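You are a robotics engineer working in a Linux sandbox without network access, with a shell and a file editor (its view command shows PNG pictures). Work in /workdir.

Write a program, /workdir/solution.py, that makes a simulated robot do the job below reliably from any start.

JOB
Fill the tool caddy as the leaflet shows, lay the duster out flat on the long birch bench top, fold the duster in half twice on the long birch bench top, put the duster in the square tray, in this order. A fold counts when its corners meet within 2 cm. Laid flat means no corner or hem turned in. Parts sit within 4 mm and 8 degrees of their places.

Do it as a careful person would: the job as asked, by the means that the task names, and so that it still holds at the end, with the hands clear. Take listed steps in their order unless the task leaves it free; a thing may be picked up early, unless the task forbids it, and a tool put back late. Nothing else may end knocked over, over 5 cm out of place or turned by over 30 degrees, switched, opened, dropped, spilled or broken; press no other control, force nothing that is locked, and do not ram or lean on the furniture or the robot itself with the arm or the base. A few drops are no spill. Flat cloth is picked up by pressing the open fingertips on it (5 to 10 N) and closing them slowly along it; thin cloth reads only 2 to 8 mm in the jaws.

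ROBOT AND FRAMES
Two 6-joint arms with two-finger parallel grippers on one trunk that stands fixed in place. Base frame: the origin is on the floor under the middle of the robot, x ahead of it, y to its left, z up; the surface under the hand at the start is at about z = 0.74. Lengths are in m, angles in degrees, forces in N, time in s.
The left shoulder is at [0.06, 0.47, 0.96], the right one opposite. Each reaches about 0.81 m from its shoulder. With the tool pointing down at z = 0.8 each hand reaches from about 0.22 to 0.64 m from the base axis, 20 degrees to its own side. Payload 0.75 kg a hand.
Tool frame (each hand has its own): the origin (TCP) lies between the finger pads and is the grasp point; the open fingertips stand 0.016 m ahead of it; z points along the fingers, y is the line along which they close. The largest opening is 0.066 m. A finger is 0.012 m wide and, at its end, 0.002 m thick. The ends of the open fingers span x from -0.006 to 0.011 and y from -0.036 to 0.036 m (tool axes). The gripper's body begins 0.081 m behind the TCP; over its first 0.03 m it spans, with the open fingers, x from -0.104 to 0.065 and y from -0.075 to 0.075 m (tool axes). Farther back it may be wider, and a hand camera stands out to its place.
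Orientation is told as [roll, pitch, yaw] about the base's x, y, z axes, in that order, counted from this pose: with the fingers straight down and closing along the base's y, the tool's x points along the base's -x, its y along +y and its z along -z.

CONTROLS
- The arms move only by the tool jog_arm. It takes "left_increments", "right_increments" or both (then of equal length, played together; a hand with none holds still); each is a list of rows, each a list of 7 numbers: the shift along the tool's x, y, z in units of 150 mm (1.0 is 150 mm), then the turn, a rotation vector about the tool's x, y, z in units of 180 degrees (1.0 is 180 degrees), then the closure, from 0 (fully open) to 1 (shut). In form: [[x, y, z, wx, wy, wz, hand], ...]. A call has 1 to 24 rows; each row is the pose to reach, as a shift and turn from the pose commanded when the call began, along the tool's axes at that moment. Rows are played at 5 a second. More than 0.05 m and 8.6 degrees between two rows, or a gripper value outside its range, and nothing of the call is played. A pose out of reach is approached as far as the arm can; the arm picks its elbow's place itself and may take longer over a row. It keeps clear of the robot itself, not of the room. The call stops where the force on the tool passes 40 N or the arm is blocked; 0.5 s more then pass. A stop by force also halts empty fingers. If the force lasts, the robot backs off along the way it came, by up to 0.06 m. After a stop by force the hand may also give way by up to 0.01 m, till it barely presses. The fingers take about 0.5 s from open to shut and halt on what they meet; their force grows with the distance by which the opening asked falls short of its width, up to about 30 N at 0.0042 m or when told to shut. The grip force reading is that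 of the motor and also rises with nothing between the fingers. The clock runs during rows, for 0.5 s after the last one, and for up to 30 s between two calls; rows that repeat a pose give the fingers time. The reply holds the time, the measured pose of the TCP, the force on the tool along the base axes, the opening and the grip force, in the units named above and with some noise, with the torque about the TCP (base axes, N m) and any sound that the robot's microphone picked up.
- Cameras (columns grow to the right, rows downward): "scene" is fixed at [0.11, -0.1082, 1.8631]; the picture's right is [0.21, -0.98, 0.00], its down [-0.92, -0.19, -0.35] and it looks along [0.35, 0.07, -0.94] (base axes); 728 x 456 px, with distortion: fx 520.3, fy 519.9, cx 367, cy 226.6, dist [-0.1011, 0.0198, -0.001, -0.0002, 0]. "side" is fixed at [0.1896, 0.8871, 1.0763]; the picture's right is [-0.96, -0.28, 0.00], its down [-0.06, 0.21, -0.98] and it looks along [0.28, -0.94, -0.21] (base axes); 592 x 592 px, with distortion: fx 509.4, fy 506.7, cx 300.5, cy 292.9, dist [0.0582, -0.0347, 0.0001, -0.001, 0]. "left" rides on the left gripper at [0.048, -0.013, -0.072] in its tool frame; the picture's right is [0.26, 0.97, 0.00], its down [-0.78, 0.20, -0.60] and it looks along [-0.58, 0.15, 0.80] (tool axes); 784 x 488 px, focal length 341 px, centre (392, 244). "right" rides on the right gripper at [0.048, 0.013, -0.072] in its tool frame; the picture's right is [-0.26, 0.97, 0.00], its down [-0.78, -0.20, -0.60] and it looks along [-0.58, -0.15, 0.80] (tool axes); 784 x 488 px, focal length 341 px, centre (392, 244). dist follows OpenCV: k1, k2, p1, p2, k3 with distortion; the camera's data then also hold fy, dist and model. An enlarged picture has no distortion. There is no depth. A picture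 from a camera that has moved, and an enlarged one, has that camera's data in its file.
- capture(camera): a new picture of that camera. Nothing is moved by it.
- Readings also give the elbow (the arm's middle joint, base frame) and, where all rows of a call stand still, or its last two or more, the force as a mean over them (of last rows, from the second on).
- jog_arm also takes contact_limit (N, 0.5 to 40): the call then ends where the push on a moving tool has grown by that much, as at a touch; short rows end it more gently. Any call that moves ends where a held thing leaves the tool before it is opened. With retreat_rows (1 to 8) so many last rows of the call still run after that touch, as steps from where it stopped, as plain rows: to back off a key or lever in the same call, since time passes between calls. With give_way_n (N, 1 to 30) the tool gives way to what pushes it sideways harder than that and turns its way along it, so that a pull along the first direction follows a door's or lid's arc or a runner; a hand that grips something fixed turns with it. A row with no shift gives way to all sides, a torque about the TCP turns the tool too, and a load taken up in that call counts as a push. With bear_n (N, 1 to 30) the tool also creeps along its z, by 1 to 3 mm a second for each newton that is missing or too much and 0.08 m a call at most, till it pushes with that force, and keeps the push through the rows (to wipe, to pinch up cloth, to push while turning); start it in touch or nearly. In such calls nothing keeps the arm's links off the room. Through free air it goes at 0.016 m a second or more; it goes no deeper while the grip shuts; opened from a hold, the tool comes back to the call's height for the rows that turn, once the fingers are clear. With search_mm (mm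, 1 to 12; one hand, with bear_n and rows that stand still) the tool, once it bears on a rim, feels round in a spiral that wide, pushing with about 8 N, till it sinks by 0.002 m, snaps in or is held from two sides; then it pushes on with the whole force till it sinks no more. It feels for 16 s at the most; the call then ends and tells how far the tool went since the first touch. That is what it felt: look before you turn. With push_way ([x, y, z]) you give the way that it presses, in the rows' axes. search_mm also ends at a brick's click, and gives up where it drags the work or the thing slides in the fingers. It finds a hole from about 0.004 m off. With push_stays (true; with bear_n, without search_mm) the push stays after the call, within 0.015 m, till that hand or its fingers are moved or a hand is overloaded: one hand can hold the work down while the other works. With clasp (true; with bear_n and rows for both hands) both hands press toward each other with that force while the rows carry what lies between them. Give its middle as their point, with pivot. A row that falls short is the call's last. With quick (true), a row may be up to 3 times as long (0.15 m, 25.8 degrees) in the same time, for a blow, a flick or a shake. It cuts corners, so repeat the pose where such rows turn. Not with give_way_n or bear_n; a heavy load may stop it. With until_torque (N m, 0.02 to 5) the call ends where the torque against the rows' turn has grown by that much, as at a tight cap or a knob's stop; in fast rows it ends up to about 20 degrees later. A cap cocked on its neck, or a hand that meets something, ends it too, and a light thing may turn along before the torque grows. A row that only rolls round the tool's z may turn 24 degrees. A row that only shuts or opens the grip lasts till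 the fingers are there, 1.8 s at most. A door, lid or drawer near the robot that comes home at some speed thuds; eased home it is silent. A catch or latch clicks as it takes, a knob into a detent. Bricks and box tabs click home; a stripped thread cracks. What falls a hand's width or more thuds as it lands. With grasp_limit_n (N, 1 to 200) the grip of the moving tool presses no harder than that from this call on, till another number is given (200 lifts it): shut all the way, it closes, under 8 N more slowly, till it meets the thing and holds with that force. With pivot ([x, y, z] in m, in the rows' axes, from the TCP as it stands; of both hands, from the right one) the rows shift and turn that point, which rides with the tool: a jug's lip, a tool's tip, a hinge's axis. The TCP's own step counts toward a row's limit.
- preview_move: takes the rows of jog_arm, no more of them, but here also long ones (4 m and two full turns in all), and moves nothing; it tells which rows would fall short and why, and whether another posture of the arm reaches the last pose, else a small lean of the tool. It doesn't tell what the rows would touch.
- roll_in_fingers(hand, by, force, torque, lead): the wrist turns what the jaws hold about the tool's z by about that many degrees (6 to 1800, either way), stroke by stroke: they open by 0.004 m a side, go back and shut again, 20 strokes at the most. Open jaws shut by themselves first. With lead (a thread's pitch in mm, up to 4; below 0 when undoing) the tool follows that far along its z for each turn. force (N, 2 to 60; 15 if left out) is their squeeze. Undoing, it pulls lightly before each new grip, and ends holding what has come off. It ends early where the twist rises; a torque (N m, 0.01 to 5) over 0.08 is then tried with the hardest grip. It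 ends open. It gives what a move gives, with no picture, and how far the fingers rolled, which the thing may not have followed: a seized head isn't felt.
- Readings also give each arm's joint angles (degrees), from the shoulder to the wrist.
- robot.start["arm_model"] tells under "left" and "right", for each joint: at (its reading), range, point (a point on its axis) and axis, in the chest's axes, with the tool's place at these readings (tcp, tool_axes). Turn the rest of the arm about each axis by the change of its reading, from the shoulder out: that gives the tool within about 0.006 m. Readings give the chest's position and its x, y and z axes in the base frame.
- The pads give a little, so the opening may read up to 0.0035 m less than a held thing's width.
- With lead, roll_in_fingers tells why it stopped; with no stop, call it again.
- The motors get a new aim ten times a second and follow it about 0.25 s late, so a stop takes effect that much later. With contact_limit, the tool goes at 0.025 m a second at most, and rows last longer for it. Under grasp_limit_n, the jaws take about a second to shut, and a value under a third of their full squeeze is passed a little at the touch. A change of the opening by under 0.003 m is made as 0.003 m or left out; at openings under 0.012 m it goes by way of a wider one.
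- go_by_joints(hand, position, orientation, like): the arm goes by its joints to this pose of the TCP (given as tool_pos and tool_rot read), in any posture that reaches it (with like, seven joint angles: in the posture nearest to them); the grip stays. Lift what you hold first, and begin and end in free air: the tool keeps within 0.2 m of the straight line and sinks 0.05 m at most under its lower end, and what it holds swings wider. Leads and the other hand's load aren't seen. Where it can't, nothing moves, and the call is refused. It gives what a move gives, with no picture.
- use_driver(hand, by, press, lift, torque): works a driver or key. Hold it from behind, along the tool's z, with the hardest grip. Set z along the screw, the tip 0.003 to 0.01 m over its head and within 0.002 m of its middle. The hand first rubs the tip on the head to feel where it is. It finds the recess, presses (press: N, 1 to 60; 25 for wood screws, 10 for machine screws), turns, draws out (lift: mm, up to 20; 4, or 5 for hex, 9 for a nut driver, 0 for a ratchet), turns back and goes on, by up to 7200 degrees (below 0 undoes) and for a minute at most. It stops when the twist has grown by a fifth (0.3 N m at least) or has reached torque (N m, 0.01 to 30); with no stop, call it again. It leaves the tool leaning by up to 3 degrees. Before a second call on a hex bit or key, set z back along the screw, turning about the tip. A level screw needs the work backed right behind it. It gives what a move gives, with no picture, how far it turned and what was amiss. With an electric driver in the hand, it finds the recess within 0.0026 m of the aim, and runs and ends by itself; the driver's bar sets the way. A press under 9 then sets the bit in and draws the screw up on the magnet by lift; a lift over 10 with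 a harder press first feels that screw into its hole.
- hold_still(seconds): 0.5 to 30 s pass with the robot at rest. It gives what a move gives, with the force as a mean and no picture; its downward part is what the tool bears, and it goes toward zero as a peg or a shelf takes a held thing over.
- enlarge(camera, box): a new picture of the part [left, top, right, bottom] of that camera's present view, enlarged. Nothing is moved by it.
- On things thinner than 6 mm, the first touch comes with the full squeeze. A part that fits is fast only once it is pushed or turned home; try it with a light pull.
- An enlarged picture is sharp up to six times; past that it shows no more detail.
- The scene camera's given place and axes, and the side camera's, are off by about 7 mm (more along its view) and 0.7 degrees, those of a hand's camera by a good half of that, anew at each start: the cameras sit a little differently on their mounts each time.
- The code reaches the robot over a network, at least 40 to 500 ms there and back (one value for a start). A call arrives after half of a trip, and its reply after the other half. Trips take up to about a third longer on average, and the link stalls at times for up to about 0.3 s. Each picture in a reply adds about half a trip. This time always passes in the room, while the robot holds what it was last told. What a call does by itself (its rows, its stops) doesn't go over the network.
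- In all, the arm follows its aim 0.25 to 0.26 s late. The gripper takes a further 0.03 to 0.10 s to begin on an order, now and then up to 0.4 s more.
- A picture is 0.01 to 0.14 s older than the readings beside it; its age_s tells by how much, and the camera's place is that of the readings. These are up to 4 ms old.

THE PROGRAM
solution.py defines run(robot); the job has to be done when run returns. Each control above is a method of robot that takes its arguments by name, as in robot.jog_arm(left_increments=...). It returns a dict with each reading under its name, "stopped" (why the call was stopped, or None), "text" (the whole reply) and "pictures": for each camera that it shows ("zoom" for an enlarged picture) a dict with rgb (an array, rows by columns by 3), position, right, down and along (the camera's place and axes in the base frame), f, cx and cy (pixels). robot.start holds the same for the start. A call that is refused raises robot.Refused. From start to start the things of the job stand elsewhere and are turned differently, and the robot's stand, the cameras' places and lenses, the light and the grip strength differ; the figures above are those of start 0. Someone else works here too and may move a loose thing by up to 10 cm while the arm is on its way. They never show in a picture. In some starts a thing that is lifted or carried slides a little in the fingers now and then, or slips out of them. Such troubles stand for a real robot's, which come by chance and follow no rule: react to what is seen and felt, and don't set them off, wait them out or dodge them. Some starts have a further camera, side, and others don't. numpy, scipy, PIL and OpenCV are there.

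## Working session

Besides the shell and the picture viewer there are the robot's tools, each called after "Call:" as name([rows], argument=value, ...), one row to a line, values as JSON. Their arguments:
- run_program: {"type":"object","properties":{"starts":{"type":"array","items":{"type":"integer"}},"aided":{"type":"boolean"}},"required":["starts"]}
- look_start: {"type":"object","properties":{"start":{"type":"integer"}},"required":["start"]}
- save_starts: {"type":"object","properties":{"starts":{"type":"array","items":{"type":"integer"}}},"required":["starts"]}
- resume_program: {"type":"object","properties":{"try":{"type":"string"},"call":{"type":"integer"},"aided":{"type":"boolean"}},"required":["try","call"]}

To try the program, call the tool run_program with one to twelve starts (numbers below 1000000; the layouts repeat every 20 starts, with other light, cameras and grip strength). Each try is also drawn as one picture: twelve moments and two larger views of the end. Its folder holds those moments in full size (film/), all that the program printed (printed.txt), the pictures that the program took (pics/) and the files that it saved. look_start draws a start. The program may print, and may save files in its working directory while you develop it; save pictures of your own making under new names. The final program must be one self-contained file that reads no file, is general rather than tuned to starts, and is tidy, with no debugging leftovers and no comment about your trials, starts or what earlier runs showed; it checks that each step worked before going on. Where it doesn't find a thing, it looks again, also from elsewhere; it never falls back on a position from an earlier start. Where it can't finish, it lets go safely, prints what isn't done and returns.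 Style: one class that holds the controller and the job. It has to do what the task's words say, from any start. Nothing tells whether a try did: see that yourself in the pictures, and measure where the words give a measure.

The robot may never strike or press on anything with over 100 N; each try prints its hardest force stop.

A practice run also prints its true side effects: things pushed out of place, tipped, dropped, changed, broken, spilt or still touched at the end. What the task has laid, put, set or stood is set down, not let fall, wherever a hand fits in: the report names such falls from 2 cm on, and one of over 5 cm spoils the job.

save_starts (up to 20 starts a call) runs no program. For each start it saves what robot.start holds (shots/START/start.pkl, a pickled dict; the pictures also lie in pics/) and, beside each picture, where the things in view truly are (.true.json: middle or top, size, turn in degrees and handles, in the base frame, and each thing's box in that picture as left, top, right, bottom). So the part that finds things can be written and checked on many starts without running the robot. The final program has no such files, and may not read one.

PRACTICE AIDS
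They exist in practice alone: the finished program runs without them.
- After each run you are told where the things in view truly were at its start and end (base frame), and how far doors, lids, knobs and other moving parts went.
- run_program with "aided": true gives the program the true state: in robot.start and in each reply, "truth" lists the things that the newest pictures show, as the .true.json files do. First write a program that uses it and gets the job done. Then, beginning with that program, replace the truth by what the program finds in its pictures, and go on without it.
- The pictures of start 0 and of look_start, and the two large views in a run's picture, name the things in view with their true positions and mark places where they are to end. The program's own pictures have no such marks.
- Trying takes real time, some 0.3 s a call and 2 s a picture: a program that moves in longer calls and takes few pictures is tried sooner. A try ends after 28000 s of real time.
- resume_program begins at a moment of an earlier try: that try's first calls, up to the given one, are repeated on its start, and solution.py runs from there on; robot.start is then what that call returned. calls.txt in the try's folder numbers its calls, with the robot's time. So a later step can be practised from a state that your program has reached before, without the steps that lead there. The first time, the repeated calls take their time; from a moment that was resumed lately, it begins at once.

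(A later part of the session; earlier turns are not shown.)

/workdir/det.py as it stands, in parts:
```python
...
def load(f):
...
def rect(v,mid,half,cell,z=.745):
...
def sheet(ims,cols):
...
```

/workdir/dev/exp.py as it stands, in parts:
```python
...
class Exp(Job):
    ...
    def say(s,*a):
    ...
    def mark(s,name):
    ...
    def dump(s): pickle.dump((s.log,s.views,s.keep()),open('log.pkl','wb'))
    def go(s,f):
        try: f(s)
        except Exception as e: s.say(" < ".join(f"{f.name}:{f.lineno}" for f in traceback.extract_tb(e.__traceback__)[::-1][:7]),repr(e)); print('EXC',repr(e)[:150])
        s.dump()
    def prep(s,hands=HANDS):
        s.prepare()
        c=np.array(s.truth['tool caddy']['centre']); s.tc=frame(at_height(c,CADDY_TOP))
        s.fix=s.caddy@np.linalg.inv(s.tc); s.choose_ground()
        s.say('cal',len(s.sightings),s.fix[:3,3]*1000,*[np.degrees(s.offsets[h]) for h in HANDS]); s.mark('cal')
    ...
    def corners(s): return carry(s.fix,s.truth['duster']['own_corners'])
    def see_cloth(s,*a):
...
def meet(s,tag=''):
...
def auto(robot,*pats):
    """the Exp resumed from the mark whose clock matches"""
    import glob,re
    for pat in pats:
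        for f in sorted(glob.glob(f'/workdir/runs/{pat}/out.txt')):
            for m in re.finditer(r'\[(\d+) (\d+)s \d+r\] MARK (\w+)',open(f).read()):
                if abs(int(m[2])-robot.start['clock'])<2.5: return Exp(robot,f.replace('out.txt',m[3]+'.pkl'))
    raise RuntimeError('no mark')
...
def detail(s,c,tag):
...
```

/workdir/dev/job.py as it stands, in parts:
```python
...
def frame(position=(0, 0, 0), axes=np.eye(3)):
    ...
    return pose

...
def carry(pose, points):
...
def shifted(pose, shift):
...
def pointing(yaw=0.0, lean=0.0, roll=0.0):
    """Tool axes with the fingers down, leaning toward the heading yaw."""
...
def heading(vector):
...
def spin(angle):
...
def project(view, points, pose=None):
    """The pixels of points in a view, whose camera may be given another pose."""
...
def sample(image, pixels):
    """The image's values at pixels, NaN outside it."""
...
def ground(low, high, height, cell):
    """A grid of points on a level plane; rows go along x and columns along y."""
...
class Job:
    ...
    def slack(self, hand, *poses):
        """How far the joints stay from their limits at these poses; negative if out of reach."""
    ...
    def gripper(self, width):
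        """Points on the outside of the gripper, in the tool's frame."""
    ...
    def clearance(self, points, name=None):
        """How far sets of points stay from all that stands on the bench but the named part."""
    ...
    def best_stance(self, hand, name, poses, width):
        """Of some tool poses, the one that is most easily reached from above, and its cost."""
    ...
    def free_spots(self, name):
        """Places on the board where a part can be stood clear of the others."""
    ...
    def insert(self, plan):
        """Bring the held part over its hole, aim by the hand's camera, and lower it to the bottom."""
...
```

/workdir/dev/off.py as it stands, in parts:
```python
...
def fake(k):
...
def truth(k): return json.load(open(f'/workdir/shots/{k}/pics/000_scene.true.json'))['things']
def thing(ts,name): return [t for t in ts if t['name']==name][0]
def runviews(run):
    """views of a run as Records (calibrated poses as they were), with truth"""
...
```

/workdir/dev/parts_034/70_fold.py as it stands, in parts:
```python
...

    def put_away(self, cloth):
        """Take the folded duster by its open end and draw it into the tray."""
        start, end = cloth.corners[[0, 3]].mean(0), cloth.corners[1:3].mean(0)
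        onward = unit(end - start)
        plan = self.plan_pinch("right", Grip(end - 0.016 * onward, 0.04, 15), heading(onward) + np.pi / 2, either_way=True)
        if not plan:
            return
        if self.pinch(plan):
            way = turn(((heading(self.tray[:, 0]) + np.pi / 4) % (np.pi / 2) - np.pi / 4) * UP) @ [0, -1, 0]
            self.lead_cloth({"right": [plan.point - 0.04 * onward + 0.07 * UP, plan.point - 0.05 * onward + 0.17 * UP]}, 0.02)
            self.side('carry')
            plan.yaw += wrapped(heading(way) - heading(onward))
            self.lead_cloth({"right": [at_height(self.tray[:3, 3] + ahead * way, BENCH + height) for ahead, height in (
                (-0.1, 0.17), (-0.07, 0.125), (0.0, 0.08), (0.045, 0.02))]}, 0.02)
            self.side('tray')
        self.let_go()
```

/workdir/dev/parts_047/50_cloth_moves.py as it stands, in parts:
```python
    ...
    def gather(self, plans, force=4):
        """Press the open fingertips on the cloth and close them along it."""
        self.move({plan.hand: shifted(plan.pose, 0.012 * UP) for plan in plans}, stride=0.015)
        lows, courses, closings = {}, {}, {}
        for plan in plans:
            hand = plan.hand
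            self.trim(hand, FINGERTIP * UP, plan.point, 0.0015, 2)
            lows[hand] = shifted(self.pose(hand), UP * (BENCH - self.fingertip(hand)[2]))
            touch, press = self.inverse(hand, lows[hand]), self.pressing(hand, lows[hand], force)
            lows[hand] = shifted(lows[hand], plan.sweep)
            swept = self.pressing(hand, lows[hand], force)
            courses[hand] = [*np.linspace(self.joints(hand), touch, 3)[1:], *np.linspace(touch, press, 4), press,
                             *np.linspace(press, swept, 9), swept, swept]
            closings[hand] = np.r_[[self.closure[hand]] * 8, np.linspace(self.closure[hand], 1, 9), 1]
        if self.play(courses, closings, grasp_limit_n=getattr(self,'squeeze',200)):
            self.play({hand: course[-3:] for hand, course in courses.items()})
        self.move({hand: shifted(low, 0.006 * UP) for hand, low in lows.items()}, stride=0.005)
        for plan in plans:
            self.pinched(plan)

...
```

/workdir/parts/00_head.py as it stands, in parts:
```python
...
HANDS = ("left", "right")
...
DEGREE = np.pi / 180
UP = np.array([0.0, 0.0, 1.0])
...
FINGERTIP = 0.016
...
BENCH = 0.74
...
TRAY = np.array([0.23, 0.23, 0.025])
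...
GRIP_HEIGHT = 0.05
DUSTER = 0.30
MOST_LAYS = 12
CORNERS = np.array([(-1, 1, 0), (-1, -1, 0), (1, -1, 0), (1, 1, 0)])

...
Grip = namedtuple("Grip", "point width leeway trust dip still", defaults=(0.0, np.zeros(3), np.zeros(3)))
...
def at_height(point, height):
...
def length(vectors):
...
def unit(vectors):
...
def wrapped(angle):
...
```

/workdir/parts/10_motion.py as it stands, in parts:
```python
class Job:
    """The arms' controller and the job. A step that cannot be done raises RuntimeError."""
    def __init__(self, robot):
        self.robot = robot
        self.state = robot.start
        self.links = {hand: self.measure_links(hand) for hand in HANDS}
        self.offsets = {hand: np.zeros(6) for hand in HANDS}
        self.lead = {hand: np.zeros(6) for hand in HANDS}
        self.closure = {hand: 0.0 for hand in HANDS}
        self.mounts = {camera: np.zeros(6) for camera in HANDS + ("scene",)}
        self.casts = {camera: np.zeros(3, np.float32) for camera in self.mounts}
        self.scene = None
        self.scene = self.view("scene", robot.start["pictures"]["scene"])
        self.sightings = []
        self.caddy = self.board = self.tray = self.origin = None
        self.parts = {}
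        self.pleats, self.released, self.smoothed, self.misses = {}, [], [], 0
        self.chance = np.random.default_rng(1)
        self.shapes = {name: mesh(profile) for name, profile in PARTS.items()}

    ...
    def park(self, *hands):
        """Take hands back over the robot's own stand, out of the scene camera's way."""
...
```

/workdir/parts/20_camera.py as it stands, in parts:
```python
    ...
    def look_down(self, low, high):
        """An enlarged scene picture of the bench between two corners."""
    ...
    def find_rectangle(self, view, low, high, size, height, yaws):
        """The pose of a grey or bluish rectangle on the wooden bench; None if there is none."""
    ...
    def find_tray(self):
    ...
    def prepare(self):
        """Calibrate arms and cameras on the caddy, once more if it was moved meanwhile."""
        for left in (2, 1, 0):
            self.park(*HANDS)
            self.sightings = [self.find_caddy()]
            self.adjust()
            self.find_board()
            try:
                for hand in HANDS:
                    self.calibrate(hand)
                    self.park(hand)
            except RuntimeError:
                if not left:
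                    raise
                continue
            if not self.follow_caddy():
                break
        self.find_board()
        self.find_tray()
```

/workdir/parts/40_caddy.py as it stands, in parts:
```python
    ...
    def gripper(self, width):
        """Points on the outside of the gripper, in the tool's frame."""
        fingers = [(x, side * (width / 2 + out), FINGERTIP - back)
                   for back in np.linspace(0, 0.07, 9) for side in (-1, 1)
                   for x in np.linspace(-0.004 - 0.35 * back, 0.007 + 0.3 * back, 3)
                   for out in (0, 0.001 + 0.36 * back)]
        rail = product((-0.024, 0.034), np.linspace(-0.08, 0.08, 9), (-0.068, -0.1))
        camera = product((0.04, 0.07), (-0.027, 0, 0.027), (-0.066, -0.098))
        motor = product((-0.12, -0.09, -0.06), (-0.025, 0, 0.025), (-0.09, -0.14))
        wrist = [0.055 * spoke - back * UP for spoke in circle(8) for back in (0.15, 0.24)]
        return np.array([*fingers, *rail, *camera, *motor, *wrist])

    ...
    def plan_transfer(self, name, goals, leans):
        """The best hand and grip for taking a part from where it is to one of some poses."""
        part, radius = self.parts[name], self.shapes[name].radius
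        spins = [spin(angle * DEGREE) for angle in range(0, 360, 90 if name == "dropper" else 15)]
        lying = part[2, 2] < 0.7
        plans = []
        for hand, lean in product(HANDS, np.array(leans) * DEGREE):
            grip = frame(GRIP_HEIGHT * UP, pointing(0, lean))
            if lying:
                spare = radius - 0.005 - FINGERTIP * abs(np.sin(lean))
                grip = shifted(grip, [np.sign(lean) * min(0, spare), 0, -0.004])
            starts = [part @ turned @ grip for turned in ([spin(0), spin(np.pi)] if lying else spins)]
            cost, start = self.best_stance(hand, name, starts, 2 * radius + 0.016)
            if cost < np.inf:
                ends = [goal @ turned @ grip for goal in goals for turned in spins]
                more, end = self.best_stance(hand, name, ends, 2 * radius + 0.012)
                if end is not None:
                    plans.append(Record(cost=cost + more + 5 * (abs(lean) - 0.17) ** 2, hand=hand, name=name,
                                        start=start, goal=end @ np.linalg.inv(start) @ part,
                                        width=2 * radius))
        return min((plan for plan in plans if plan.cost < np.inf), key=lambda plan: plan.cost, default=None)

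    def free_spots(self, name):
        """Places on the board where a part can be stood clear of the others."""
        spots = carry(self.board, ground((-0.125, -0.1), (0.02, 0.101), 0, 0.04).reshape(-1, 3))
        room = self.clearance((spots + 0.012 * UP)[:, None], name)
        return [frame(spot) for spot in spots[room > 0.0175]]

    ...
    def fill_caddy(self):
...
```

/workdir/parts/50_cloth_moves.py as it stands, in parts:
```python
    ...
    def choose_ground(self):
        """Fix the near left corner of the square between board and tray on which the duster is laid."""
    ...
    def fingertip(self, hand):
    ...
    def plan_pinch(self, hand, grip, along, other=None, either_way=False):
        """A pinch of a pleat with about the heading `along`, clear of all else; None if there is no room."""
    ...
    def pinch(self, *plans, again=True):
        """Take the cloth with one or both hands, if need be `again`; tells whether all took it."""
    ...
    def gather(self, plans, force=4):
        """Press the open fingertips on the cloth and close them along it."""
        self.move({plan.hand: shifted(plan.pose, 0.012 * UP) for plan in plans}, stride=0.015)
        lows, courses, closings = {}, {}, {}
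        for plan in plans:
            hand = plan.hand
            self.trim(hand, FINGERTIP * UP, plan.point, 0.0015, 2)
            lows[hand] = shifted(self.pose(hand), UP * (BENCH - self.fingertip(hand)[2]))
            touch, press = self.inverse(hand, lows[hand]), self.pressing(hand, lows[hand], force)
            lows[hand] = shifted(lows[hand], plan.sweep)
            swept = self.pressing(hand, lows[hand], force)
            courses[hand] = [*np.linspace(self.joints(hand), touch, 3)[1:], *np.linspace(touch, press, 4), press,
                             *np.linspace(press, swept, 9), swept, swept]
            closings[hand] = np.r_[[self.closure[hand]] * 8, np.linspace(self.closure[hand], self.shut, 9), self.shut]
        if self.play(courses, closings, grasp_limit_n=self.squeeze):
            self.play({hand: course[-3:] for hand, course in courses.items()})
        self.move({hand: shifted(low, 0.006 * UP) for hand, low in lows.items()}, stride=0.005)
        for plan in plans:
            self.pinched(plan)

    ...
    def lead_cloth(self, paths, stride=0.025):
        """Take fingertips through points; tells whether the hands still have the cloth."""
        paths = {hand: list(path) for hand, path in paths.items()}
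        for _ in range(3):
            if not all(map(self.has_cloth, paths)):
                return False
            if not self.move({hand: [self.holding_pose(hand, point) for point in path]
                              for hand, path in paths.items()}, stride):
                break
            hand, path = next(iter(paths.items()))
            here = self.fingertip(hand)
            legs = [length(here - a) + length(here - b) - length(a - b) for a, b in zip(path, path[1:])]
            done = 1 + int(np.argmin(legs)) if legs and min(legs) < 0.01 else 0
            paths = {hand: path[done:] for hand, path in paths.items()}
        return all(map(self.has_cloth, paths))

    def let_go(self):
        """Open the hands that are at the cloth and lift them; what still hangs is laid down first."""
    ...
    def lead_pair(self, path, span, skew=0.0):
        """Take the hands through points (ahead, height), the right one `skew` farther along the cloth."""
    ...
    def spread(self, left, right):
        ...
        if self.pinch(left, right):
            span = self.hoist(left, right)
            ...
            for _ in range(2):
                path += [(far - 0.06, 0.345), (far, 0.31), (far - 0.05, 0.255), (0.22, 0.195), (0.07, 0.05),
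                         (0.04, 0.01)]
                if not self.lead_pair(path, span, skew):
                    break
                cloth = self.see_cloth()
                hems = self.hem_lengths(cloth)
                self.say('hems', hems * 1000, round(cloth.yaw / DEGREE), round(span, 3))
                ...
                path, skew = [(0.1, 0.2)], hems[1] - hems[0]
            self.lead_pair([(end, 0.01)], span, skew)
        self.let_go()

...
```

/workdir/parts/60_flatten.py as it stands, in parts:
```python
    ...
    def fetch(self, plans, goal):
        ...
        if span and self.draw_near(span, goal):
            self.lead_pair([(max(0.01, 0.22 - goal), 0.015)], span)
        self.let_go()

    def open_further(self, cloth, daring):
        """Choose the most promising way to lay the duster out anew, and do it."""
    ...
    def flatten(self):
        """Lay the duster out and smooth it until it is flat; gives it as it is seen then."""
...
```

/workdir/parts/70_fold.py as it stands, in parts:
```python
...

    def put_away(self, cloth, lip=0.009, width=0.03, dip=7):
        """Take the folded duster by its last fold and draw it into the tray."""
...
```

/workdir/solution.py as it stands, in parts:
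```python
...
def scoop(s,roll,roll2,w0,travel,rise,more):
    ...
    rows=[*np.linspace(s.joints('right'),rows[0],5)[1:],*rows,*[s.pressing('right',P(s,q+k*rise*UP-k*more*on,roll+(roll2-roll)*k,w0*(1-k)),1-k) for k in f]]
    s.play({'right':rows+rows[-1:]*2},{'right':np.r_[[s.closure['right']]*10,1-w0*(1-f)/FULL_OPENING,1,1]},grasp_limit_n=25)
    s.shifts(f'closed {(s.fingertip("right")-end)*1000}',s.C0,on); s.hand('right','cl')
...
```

Call:
resume_program(try="runs/045_start0", call=240, aided=true)

```text
start 0: the program ran to its end; ended at 629 s after 19 calls; force stops 0; side effects: none; picture: runs/069_start0/film.png
truly, at the start (base frame, m): parts tube middle [0.394, 0.044, 0.783], turned 16.0 degrees; parts tube middle [0.456, 0.061, 0.783], turned 40.0 degrees; parts tube middle [0.456, 0.205, 0.783], turned 17.0 degrees; parts tube middle [0.387, 0.169, 0.783], turned -112.0 degrees; gear oil dropper middle [0.342, 0.16, 0.789], turned -168.0 degrees; round pin punch middle [0.43, 0.13, 0.791], turned -90.0 degrees; duster middle [0.494, -0.188, 0.756], its own corners [[0.578, -0.139, 0.741], [0.59, -0.223, 0.748], [0.405, -0.196, 0.741], [0.432, -0.128, 0.741]], 27% lying open; long birch bench top top [0.67, -0.16, 0.74], turned -90.0 degrees; square tray top [0.413, -0.469, 0.744], turned -93.0 degrees; tool caddy middle [0.535, 0.13, 0.766], turned -90.0 degrees; caddy board middle [0.45, 0.13, 0.744], turned -90.0 degrees
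truly, at the end (base frame, m): parts tube middle [0.393, 0.045, 0.783], turned 15.0 degrees; parts tube middle [0.456, 0.061, 0.783], turned 43.0 degrees; parts tube middle [0.456, 0.206, 0.783], turned 17.0 degrees; parts tube middle [0.387, 0.17, 0.783], turned -112.0 degrees; gear oil dropper middle [0.342, 0.161, 0.789], turned -168.0 degrees; round pin punch middle [0.43, 0.131, 0.791], turned -90.0 degrees; duster middle [0.408, -0.491, 0.756], its own corners [[0.473, -0.42, 0.751], [0.466, -0.416, 0.751], [0.484, -0.436, 0.745], [0.471, -0.422, 0.75]], 23% lying open; long birch bench top top [0.67, -0.16, 0.74], turned -90.0 degrees; square tray top [0.413, -0.469, 0.744], turned -93.0 degrees
```

```bash
cd /workdir; for r in 067 068 069; do grep -h "SH\|Error\|<" runs/${r}_*/out.txt | cut -d']' -f2- | cut -c1-130; done; python det.py "06[5-9]*" end 5 0.75
```

```text
 SH before [[4, -12, 2], [-8, -2, 9], [-7, -6, 11]] max 17 w 66.0
 SH held [[3, -11, 3], [-10, -2, 8], [-8, -10, 11]] max 17 w 2.2
 SH b [[11, -4, 20], [4, 10, 22], [1, -2, 25]] max 25 w 2.2
 SH c [[-8, -14, 5], [-14, -2, 10], [-17, -13, 11]] max 24 w 2.2
 SH free [[-8, -14, 5], [-14, -3, 10], [-17, -14, 11]] max 25 w 24.4
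 SH before [[4, -12, 2], [-8, -2, 9], [-7, -6, 11]] max 17 w 66.0
 SH held [[4, -11, 3], [-9, -2, 8], [-7, -9, 10]] max 17 w 2.2
 SH b [[-6, -1, 1], [-9, 8, 1], [-22, 6, 4]] max 23 w 2.0
 SH c [[-9, -5, 5], [-13, 3, 8], [-19, 1, 11]] max 22 w 2.0
 SH free [[-9, -5, 5], [-13, 4, 9], [-19, 2, 9]] max 21 w 24.0
 SH before [[4, -12, 2], [-8, -2, 9], [-7, -6, 11]] max 17 w 66.0
 SH held [[3, -12, 3], [-9, -2, 8], [-9, -11, 11]] max 18 w 2.0
 SH b [[-7, 26, 21], [-14, 16, 7], [-8, 36, 36]] max 52 w 2.0
 SH c [[-12, 18, 7], [-12, 14, 5], [-19, 22, 6]] max 30 w 2.0
 SH free [[-11, 16, 6], [-13, 14, 5], [-18, 20, 6]] max 28 w 24.0
```

View /workdir/v/a.png

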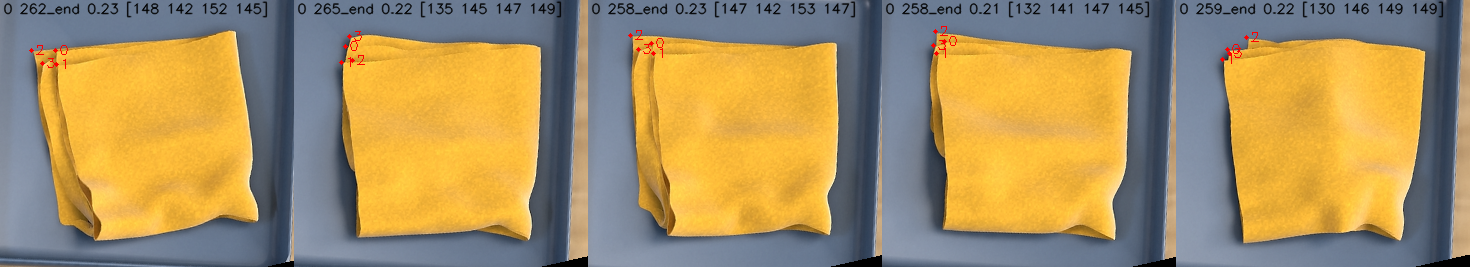

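```bash
cd /workdir; cat > v/t.py <<'EOF'
import sys; sys.path.insert(0,'/workdir'); 
from det import *
ims=[]
for k in range(20):
    j=fake(k); T=truth(k); t=np.array(thing(T,'square tray').get('top',thing(T,'square tray').get('centre')))
    g=ground((.15,-.8),(.9,.1),.74,.003)[::-1,::-1]
    im=np.ascontiguousarray(np.nan_to_num(sample(j.scene.rgb.astype(np.float32),project(j.scene,g))).astype(np.uint8))
    px=lambda p:(int((g[0,0,1]-p[1])/.003),int((g[0,0,0]-p[0])/.003))
    c=t+[.205,.205,0]; cv2.rectangle(im,px(c+.075),px(c-.075),(255,0,0),1)
    cv2.putText(im,f'{k} {t[0]:.2f} {t[1]:.2f}',(3,13),0,.45,(255,255,255),1,cv2.LINE_AA); ims.append(im)
sheet(ims,5)
EOF
python v/t.py
```

```text
(no output)
```

View /workdir/v/a.png

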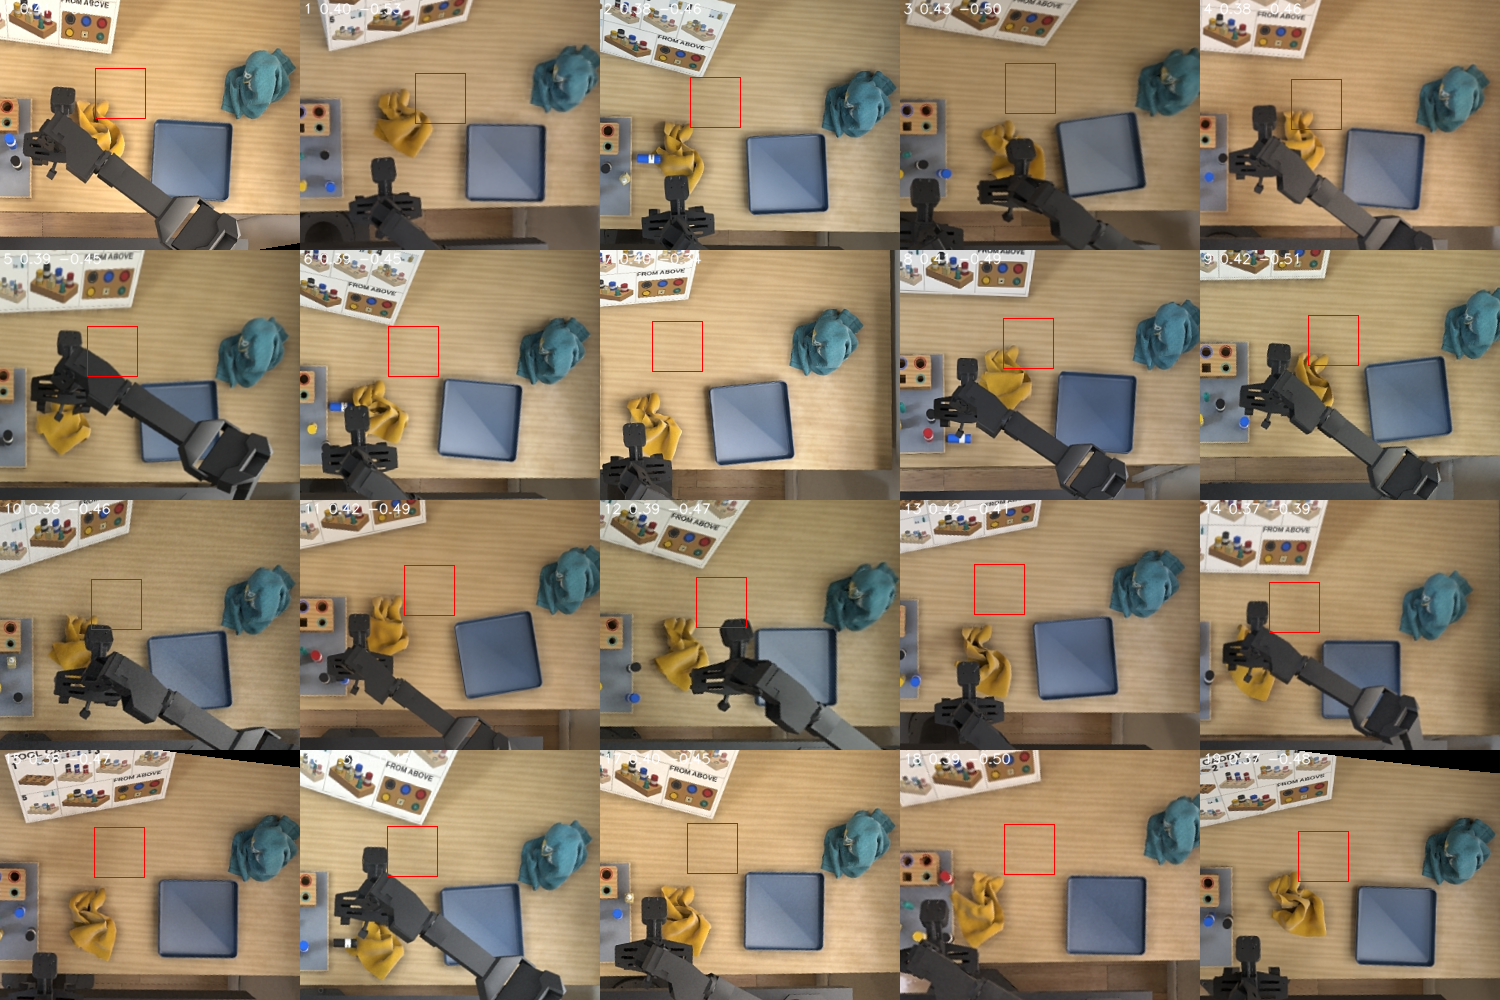

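```bash
cd /workdir
cat > v/t.py <<'EOF'
import sys; sys.path.insert(0,'/workdir'); 
from det import *
ims=[]
for run,k in (('049_start62',2),('049_start76',16)):
    log,views,keep=pickle.load(open(f'runs/{run}/log.pkl','rb')); j=fake(k); vars(j).update({a:b for a,b in keep.items() if a in('parts','caddy','board','tray','offsets')})
    print(run,[l.split('] ')[1][:90] for l in open(f'runs/{run}/out.txt') if 'plan' in l or 'survey' in l][:5])
    print({n:((p[:3,3]*1000).round().tolist(),round(np.degrees(heading(p[:3,2]))) if p[2,2]<.7 else '') for n,p in j.parts.items()}, j.board[:2,3]*1000)
    name=[n for n,p in j.parts.items() if p[2,2]<.7][0]; part=j.parts[name]; radius=.013
    print(name,len(j.free_spots(name)))
    for hand in HANDS:
      for lean in (-65,-55,-45,0,20,45,55,65):
        l=lean*DEGREE; grip=frame(GRIP_HEIGHT*UP,pointing(0,l)); spare=radius-.005-FINGERTIP*abs(np.sin(l)); grip=shifted(grip,[np.sign(l)*min(0,spare),0,-.004])
        for t in (0,np.pi):
            P=part@spin(t)@grip
            if P[2,2]<0: print(hand,lean,'slack',round(j.slack(hand,P,shifted(P,.07*UP)),2),'room',round(j.clearance(carry(P,j.gripper(.042)),name)*1000),'z',P[:3,2].round(2).tolist(),'end',round(j.best_stance(hand,name,[g@spin(a*DEGREE)@grip for g in j.free_spots(name) for a in range(0,360,15)],.038)[0],1))
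    vs,_,_=runviews(run); v=vs[-1]; ims.append(rect(v,j.board[:3,3]+[0,-.06,0],np.array([.16,.2]),.0007)[1])
sheet(ims,2)
EOF
python v/t.py
```

```text
049_start62 ['survey red:1 blu:lie2 bla:1 yel:2 dro:0 pun:0 [0.485, 0.13, 0.766', "plan red tube True ('left', np.float64(0.2))\n", 'survey red:IN blu:lie2 bla:1 yel:2 dro:0 pun:0 [0.485, 0.13, 0.766', 'plan blue tube False None\n', 'survey red:IN blu:lie2 bla:1 yel:2 dro:1 pun:0 [0.485, 0.13, 0.766']
{'red tube': ([509.0, 79.0, 759.0], ''), 'blue tube': ([427.0, -9.0, 753.0], -90), 'black tube': ([402.0, 81.0, 749.0], ''), 'yellow tube': ([320.0, 117.0, 749.0], ''), 'dropper': ([371.0, 27.0, 749.0], ''), 'punch': ([379.0, 133.0, 749.0], '')} [398.8 135.3]
blue tube 0
left -65 slack -0.4 room 14 z [-0.0, 0.42, -0.91] end inf
left -55 slack -0.4 room 13 z [-0.0, 0.57, -0.82] end inf
left -45 slack -0.4 room 12 z [-0.0, 0.71, -0.71] end inf
left 0 slack -0.56 room -45 z [-0.01, 1.0, -0.0] end inf
left 0 slack -0.56 room -95 z [-0.01, 1.0, -0.0] end inf
left 20 slack -0.43 room -57 z [-0.01, 0.94, -0.34] end inf
left 45 slack -0.4 room 7 z [-0.0, 0.71, -0.71] end inf
left 55 slack -0.4 room 15 z [-0.0, 0.57, -0.82] end inf
left 65 slack -0.4 room 15 z [-0.0, 0.42, -0.91] end inf
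right -65 slack 0.31 room 14 z [-0.0, 0.42, -0.91] end inf
right -55 slack 0.26 room 13 z [-0.0, 0.57, -0.82] end inf
right -45 slack 0.28 room 12 z [-0.0, 0.71, -0.71] end inf
right 0 slack -0.31 room -45 z [-0.01, 1.0, -0.0] end inf
right 0 slack -0.31 room -95 z [-0.01, 1.0, -0.0] end inf
right 20 slack -0.12 room -57 z [-0.01, 0.94, -0.34] end inf
right 45 slack 0.28 room 7 z [-0.0, 0.71, -0.71] end inf
right 55 slack 0.26 room 15 z [-0.0, 0.57, -0.82] end inf
right 65 slack 0.31 room 15 z [-0.0, 0.42, -0.91] end inf
049_start76 ['survey red:1 blu:1 bla:lie2 yel:1 dro:1 pun:1 [0.485, 0.13, 0.766', "plan red tube True ('left', np.float64(0.3))\n", 'survey red:IN blu:0 bla:lie2 yel:1 dro:1 pun:1 [0.485, 0.13, 0.766', "plan blue tube True ('left', np.float64(0.1))\n", 'survey red:IN blu:IN bla:lie2 yel:1 dro:1 pun:1 [0.485, 0.13, 0.766']
{'red tube': ([506.0, 70.0, 759.0], ''), 'blue tube': ([507.0, 126.0, 759.0], ''), 'black tube': ([331.0, -12.0, 753.0], -91), 'yellow tube': ([295.0, 125.0, 749.0], ''), 'dropper': ([394.0, 184.0, 749.0], ''), 'punch': ([379.0, 127.0, 749.0], '')} [399.4 126.2]
black tube 0
left -65 slack -0.4 room 14 z [0.01, 0.42, -0.91] end inf
left -55 slack -0.4 room 13 z [0.01, 0.57, -0.82] end inf
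left -45 slack -0.4 room 12 z [0.02, 0.71, -0.71] end inf
left 0 slack -0.64 room -45 z [0.02, 1.0, -0.0] end inf
left 0 slack -0.64 room -95 z [0.02, 1.0, -0.0] end inf
left 20 slack -0.47 room -57 z [0.02, 0.94, -0.34] end inf
left 45 slack -0.4 room 7 z [0.02, 0.71, -0.71] end inf
left 55 slack -0.4 room 15 z [0.01, 0.57, -0.82] end inf
left 65 slack -0.4 room 15 z [0.01, 0.42, -0.91] end inf
right -65 slack 0.1 room 14 z [0.01, 0.42, -0.91] end inf
right -55 slack 0.05 room 13 z [0.01, 0.57, -0.82] end inf
right -45 slack -0.03 room 12 z [0.02, 0.71, -0.71] end inf
right 0 slack -0.52 room -45 z [0.02, 1.0, -0.0] end inf
right 0 slack -0.52 room -95 z [0.02, 1.0, -0.0] end inf
right 20 slack -0.45 room -57 z [0.02, 0.94, -0.34] end inf
right 45 slack -0.03 room 7 z [0.02, 0.71, -0.71] end inf
right 55 slack 0.05 room 15 z [0.01, 0.57, -0.82] end inf
right 65 slack 0.1 room 15 z [0.01, 0.42, -0.91] end inf
```

View /workdir/v/a.png

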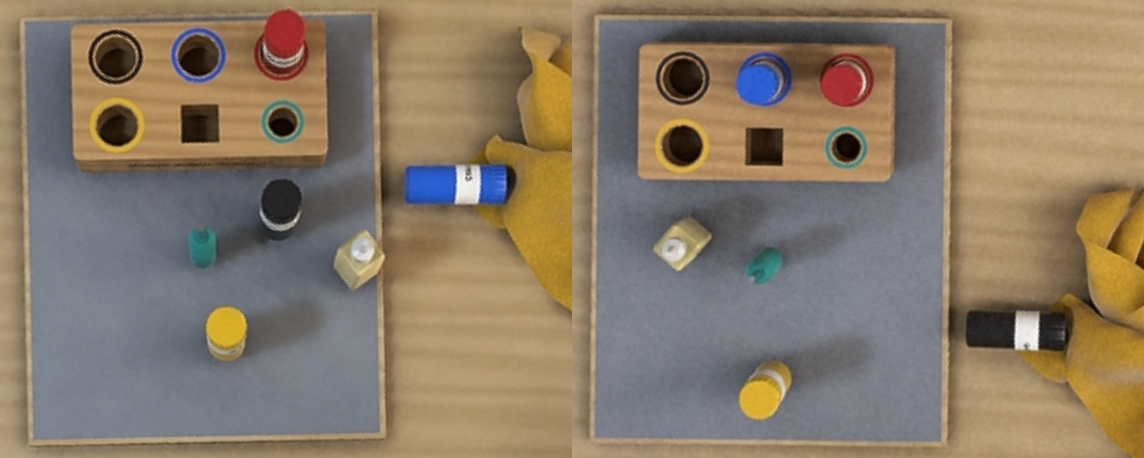

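```bash
cd /workdir; cat > fv.py <<'EOF'
# fv.py RUNPAT: fold error vectors (x ahead, y left, z) relative to the bottom corner
import sys,glob,re,json,numpy as np
f=lambda v:'(%3d%4d%3d)'%tuple(v)
for pat in sys.argv[1].split(','):
  for o in sorted(glob.glob(f'/workdir/runs/{pat}/out.txt'),key=lambda o:(o.split('/')[-2][:3],int(o.split('start')[1].split('/')[0]))):
    order=None; line=''; name=o.split('/')[-2].replace('_start','/')
    for l in open(o):
        m=re.search(r'MEET (\w+) .*open \S+ (\[\[.*\]\])',l)
        if not m: continue
        tag,C=m[1],np.array(json.loads(m[2]))*[1,-1,1]
        if tag=='flat':
            if line: print(name,line)
            line=''; near=np.argsort(C[:,0])[:2]; far=np.argsort(C[:,0])[2:]
            order=[far[C[far,1].argmax()],near[C[near,1].argmax()],near[C[near,1].argmin()],far[C[far,1].argmin()]]; line+='L'+''.join(map(str,order))
        elif order is None: continue
        elif tag in sys.argv[2].split(','):
            C=C[order]
            if tag[-1]=='1': line+=f' {tag}'+f(C[1]-C[0])+f(C[2]-C[3])
            else: line+=f' {tag}'+''.join(f(c-C[0]) for c in C[1:])+'=%d'%np.linalg.norm(C[:,None]-C,axis=-1).max()
    if line: print(name,line)
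EOF
python fv.py "03[5-9]*,04*" raw1,f1,raw2,f2
```

```text
038/0 L2301 raw1(-25 -12  8)(-11   3  8) f1(-25 -12  8)( -3   3  1)
045/0 L2301 raw1(-10 -11  8)( 13  17  6) raw2( -9  -3  9)(  2 -12  6)(-12  -6 14)=19 f2( -8  -3  9)(  4 -12  2)( -7  -7 11)=16
046/1 L2301 raw1( -7  -8  2)(-12  -6 -1) raw2( -6  -4  1)(-13   8 13)( -3  -3 20)=20 f2( -5  -3  1)(-12  10  4)(  2   3 10)=16
047/4 L1032 raw1( 11  -1  4)(-17  15 29) f2( 11   2  2)( 31-284 16)( 33-289  0)=291
049/65 L0123 raw1(  0  -1  8)( 15   2 -3) f1(  2   0  6)( 14   3 -2) raw2(  1  -1  5)( -9  20 -1)(-18   5 -2)=24 f2(  1  -1  5)( -5  18  1)(-12   3  2)=20
049/67 L3012 raw1(  3   3  0)(  4   2 -1) f1(  3   3  0)(  3   5  0) raw2(  2   4  3)( -2  16  6)(  0   6  5)=17 f2(  1   5  2)(  2  15  4)(  4   6  4)=15
049/71 L3210 raw1(  4   5  4)(  1   7  8) f1(  4   2  3)(  1   6  5) raw2(  3   3  2)( -1  -5  2)( -4  -7  4)=12 f2(  3   3  1)(  4  -5  1)(  1  -9  3)=12
049/78 L3210 raw1(-28 -34  5)(-36   4  7) f1( 22 -26 17)( 16   6  0) raw2( 25 -20 10)( 13  -8  6)(-10 -19 13)=35 f2( 26 -15  8)( 16  -7  5)(  0 -21  5)=31
```

```bash
cd /workdir; python det.py "049*" f1,f2 3 0.7
```

```text
(no output)
```

View /workdir/v/a.png

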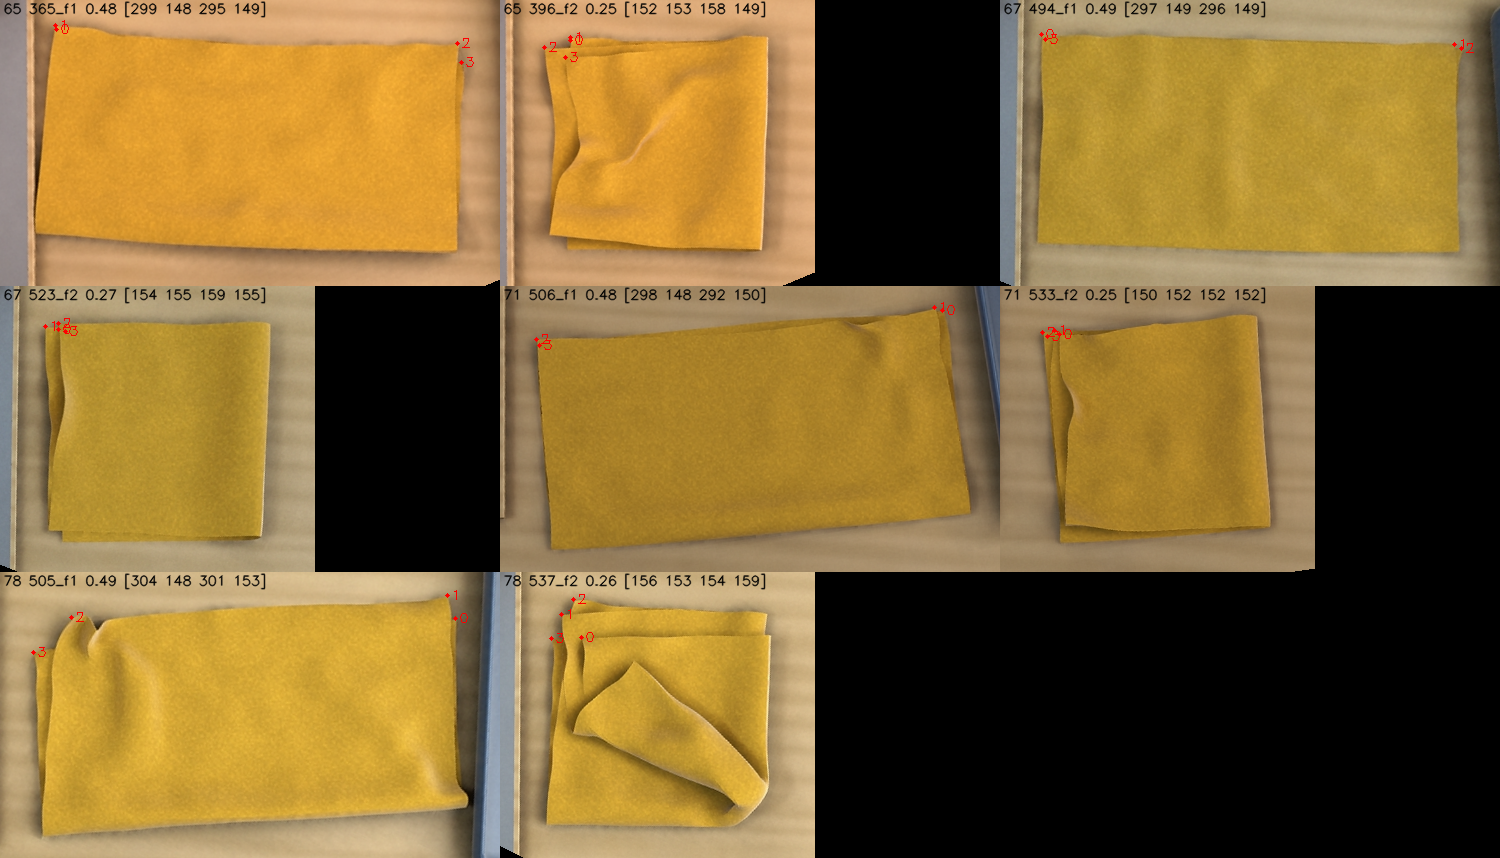

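```bash
cd /workdir; cp -r parts dev/parts_069; python - <<'EOF'
def sub(f,a,b):
    s=open('parts/'+f).read(); assert s.count(a)==1,(f,a,s.count(a)); open('parts/'+f,'w').write(s.replace(a,b))
sub('40_caddy.py',"room = self.clearance((spots + 0.012 * UP)[:, None], name)","room = self.clearance((spots + 0.016 * UP)[:, None], name)")
sub('40_caddy.py',"""        rail = product(""","""        gap = product([0], np.linspace(-width / 2, width / 2, 7), [FINGERTIP])
        rail = product(""")
sub('40_caddy.py',"[*fingers, *rail,","[*fingers, *gap, *rail,")
sub('40_caddy.py',"""        lying = part[2, 2] < 0.7
        plans = []
        for hand, lean in product(HANDS, np.array(leans) * DEGREE):
            grip = frame(GRIP_HEIGHT * UP, pointing(0, lean))
            if lying:
                spare = radius - 0.005 - FINGERTIP * abs(np.sin(lean))
                grip = shifted(grip, [np.sign(lean) * min(0, spare), 0, -0.004])
""","""        lying = part[2, 2] < 0.7
        plans = []
        for hand, lean, drop in product(HANDS, np.array(leans) * DEGREE, (0.014, 0.004) if lying else [0]):
            grip = frame((GRIP_HEIGHT - drop) * UP, pointing(0, lean))
            if lying:
                spare = radius - 0.005 - FINGERTIP * abs(np.sin(lean))
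                grip = shifted(grip, [np.sign(lean) * min(0, spare), 0, 0])
""")
sub('40_caddy.py',"""                    plans.append(Record(cost=cost + more + 5 * (abs(lean) - 0.17) ** 2, hand=hand, name=name,
                                        start=start, goal=end @ np.linalg.inv(start) @ part,
                                        width=2 * radius))""","""                    plans.append(Record(cost=cost + more + 5 * (abs(lean) - 0.17) ** 2 - 100 * drop,
                                        hand=hand, name=name, width=2 * radius, start=start,
                                        goal=end @ np.linalg.inv(start) @ part))""")
sub('50_cloth_moves.py',"self.closure[hand], self.shut, 9), self.shut]","self.closure[hand], 1, 9), 1]")
sub('50_cloth_moves.py',"grasp_limit_n=self.squeeze","grasp_limit_n=25")
sub('50_cloth_moves.py',"""                path += [(far - 0.06, 0.345), (far, 0.31), (far - 0.05, 0.255), (0.22, 0.195), (0.07, 0.05),
                         (0.04, 0.01)]
""","""                path += [(far - 0.06, 0.345), (far, 0.31), (far - 0.05, 0.255), (min(0.22, far - 0.125), 0.195),
                         (min(0.07, far - 0.28), 0.05), (min(0.04, far - 0.295), 0.01)]
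""")
sub('50_cloth_moves.py',"self.lead_pair([(end, 0.01)], span, skew)","self.lead_pair([(min(end, far - 0.295), 0.01)], span, skew)")
sub('60_flatten.py',"""            self.lead_pair([(max(0.01, 0.22 - goal), 0.015)], span)
        self.let_go()
""","""            self.lead_pair([(max(0.01, 0.22 - goal), 0.015)], span)
        self.let_go()
        self.released = [Record(point=corner, trust=0.0) for corner in self.see_cloth().corners[:2]]
""")
s=open('parts/70_fold.py').read()
s=s[:s.index("    def put_away(")]+'''    def put_away(self, cloth):
        """Take the packet by its closed corner, where the folds tie all layers, and draw it into the tray."""
        outward = unit(cloth.corners[1] - cloth.corners[3])
        grip = Grip(cloth.corners[1] - (0.022 + 0.002 * min(self.misses, 2)) * outward, 0.06, 0)
        plan = self.plan_pinch("right", grip, heading(outward), either_way=True)
        if plan and self.pinch(plan, again=False):
            self.meet('held')
            self.lead_cloth({"right": [self.fingertip("right") + 0.015 * outward + 0.05 * UP]}, 0.02)
            yaw, floor = plan.yaw - heading(outward), shifted(self.tray, UP * (BENCH - self.tray[2, 3]))
            for facing, path in (((0, -1, 0), [(0, 0.15, 0.06), (0.03, 0.04, 0.06)]),
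                                 ((-1, -1, 0), [(-0.02, -0.02, 0.05), (-0.064, -0.064, 0.02)])):
                plan.yaw += wrapped(yaw + heading(floor[:3, :3] @ facing) - plan.yaw)
                self.lead_cloth({"right": carry(floor, path)}, 0.022)
        self.let_go()

    def overhang(self, cloth):
        """The shift, in the tray's axes, that would bring the duster clear of its walls."""
        points = carry(np.linalg.inv(self.tray), cloth.outline)
        return at_height(np.maximum(0, -0.104 - points.min(0)) - np.maximum(0, points.max(0) - 0.104), 0)
'''
open('parts/70_fold.py','w').write(s)
open('parts/80_work.py','w').write('''
    # ---- The job ----

    def is_strip(self, cloth, leeway):
        ends, sides = cloth.sides[1::2], cloth.sides[::2]
        return (abs(cloth.share - 0.485) < 0.03 + 3 * leeway and np.abs(ends - 0.149).max() < 0.009 + leeway
                and np.abs(sides - 0.295).max() < 0.012 + leeway and cloth.gaps.max() < 0.02 + leeway)

    def is_packet(self, cloth, leeway):
        return (abs(cloth.share - 0.25) < 0.035 + 2 * leeway and cloth.gaps.max() < 0.025 + leeway
                and np.abs(cloth.sides - 0.15).max() < 0.014 + leeway)

    def is_stowed(self, cloth, leeway):
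        return self.is_packet(cloth, leeway + 0.004) and length(self.overhang(cloth)) < 0.008

    def do_duster(self):
        """Take the duster from stage to stage; where one is spoiled, begin again by laying it flat."""
        steps = ((self.fold_away, self.is_flat, self.is_strip), (self.fold_across, self.is_strip, self.is_packet),
                 (self.put_away, self.is_packet, self.is_stowed))
        for rounds in range(MOST_ROUNDS):
            del self.undone[:]
            self.undone += STEPS[1:]
            leeway = 0.001 * rounds
            cloth = self.flatten(); self.mark(f'flat{rounds}')
            for (step, ready, done), tag in zip(steps, ('f1', 'f2', 'end')):
                self.undone.pop(0)
                for _ in range(3):
                    self.find_tray()
                    step(cloth)
                    cloth = self.see_cloth(self.tray[:3, 3] if step == self.put_away else None)
                    self.say('GATE', tag, done(cloth, leeway), ready(cloth, leeway)); self.meet(tag); self.detail(cloth, tag); self.mark(f'{tag}_{rounds}')
                    if done(cloth, leeway) or not ready(cloth, leeway):
                        break
                if not done(cloth, leeway):
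                    break
            else:
                return
        raise RuntimeError("the folds did not come out true")

    def work(self):
        try:
            self.prepare()
            self.fill_caddy(); self.mark('caddy')
            self.do_duster()
            self.fill_caddy()
            self.undone = []
        except (RuntimeError, self.robot.Refused) as trouble:
            print(f"Stopped: {trouble}. Not done: {', '.join(self.undone)}."); self.say('TROUBLE', repr(trouble))
            self.let_go()
        else:
            print("The caddy is filled, and the duster lies folded twice in the tray.")
        self.park(*HANDS)


def run(robot):
    Job(robot).work()
''')
sub('00_head.py',"MOST_LAYS = 12\n",'''MOST_LAYS = 16
MOST_ROUNDS = 2
STEPS = ["fill the caddy", "lay the duster flat", "fold it once", "fold it again", "put it in the tray"]
''')
sub('10_motion.py',"        self.parts = {}\n","        self.parts, self.undone = {}, list(STEPS)\n")
sub('20_camera.py','''        for _ in range(3):
            self.tray = self.find_rectangle(self.look_down(low, high), low, high, TRAY, BENCH + 0.02,
                                            np.arange(-45, 45, 1.5) * DEGREE)
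            if self.tray is not None:
                return
        raise RuntimeError("the tray was not found")''','''        for _ in range(3):
            tray = self.find_rectangle(self.look_down(low, high), low, high, TRAY, BENCH + 0.02,
                                       np.arange(-45, 45, 1.5) * DEGREE)
            if tray is not None:
                self.tray = tray
            if self.tray is not None:  # The duster may hide a tray that was seen before.
                return self.choose_ground()
        raise RuntimeError("the tray was not found")''')
sub('60_flatten.py',"""            cloth = self.see_cloth()
            self.mark(f'it{lays}')""","""            self.find_tray()
            cloth = self.see_cloth()
            self.mark(f'it{self.n}')""")
s=open('dev/exp.py').read()
s=s.replace("""    def prep(s,hands=HANDS):
        s.prepare()
""","""    def prepare(s):
        super().prepare()
""").replace("def go(s,f):","def prep(s): s.prepare()\n    def go(s,f):")
open('dev/exp.py','w').write(s)
EOF
python build.py; python v/t.py >/dev/null; cat > v/t2.py <<'EOF'
import sys; sys.path.insert(0,'/workdir'); 
from det import *
for run,k in (('049_start62',2),('049_start76',16)):
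    log,views,keep=pickle.load(open(f'runs/{run}/log.pkl','rb')); j=fake(k); vars(j).update({a:b for a,b in keep.items() if a in('parts','caddy','board','tray','offsets')})
    name=[n for n,p in j.parts.items() if p[2,2]<.7][0]; t=time.time()
    p=j.plan_transfer(name, j.free_spots(name), [-65, -55, -45, 0, 20, 45, 55, 65]); print(len(j.free_spots(name)),time.time()-t,p and (p.hand,p.cost,p.start[:3,2:]*[1,1000],p.goal[:3,3]*1000))
j=fake(0); t=time.time(); j.find_rectangle(j.scene,(.15,-.85),(.75,-.02),TRAY,.76,np.arange(-45,45,1.5)*DEGREE); print(time.time()-t)
EOF
python v/t2.py
```

```text
1738 lines
19 0.5647611618041992 ('right', np.float64(1.5138561908657093), array([[ -0. , 427.6],
       [  0.7, -45.2],
       [ -0.7, 756.2]]), array([275.1,  72.7, 749. ]))
17 0.3414130210876465 ('right', np.float64(3.615000446630117), array([[  0. , 330.4],
       [  0.6, -47.5],
       [ -0.8, 757.9]]), array([393.3,  26.3, 749. ]))
0.34096503257751465
```

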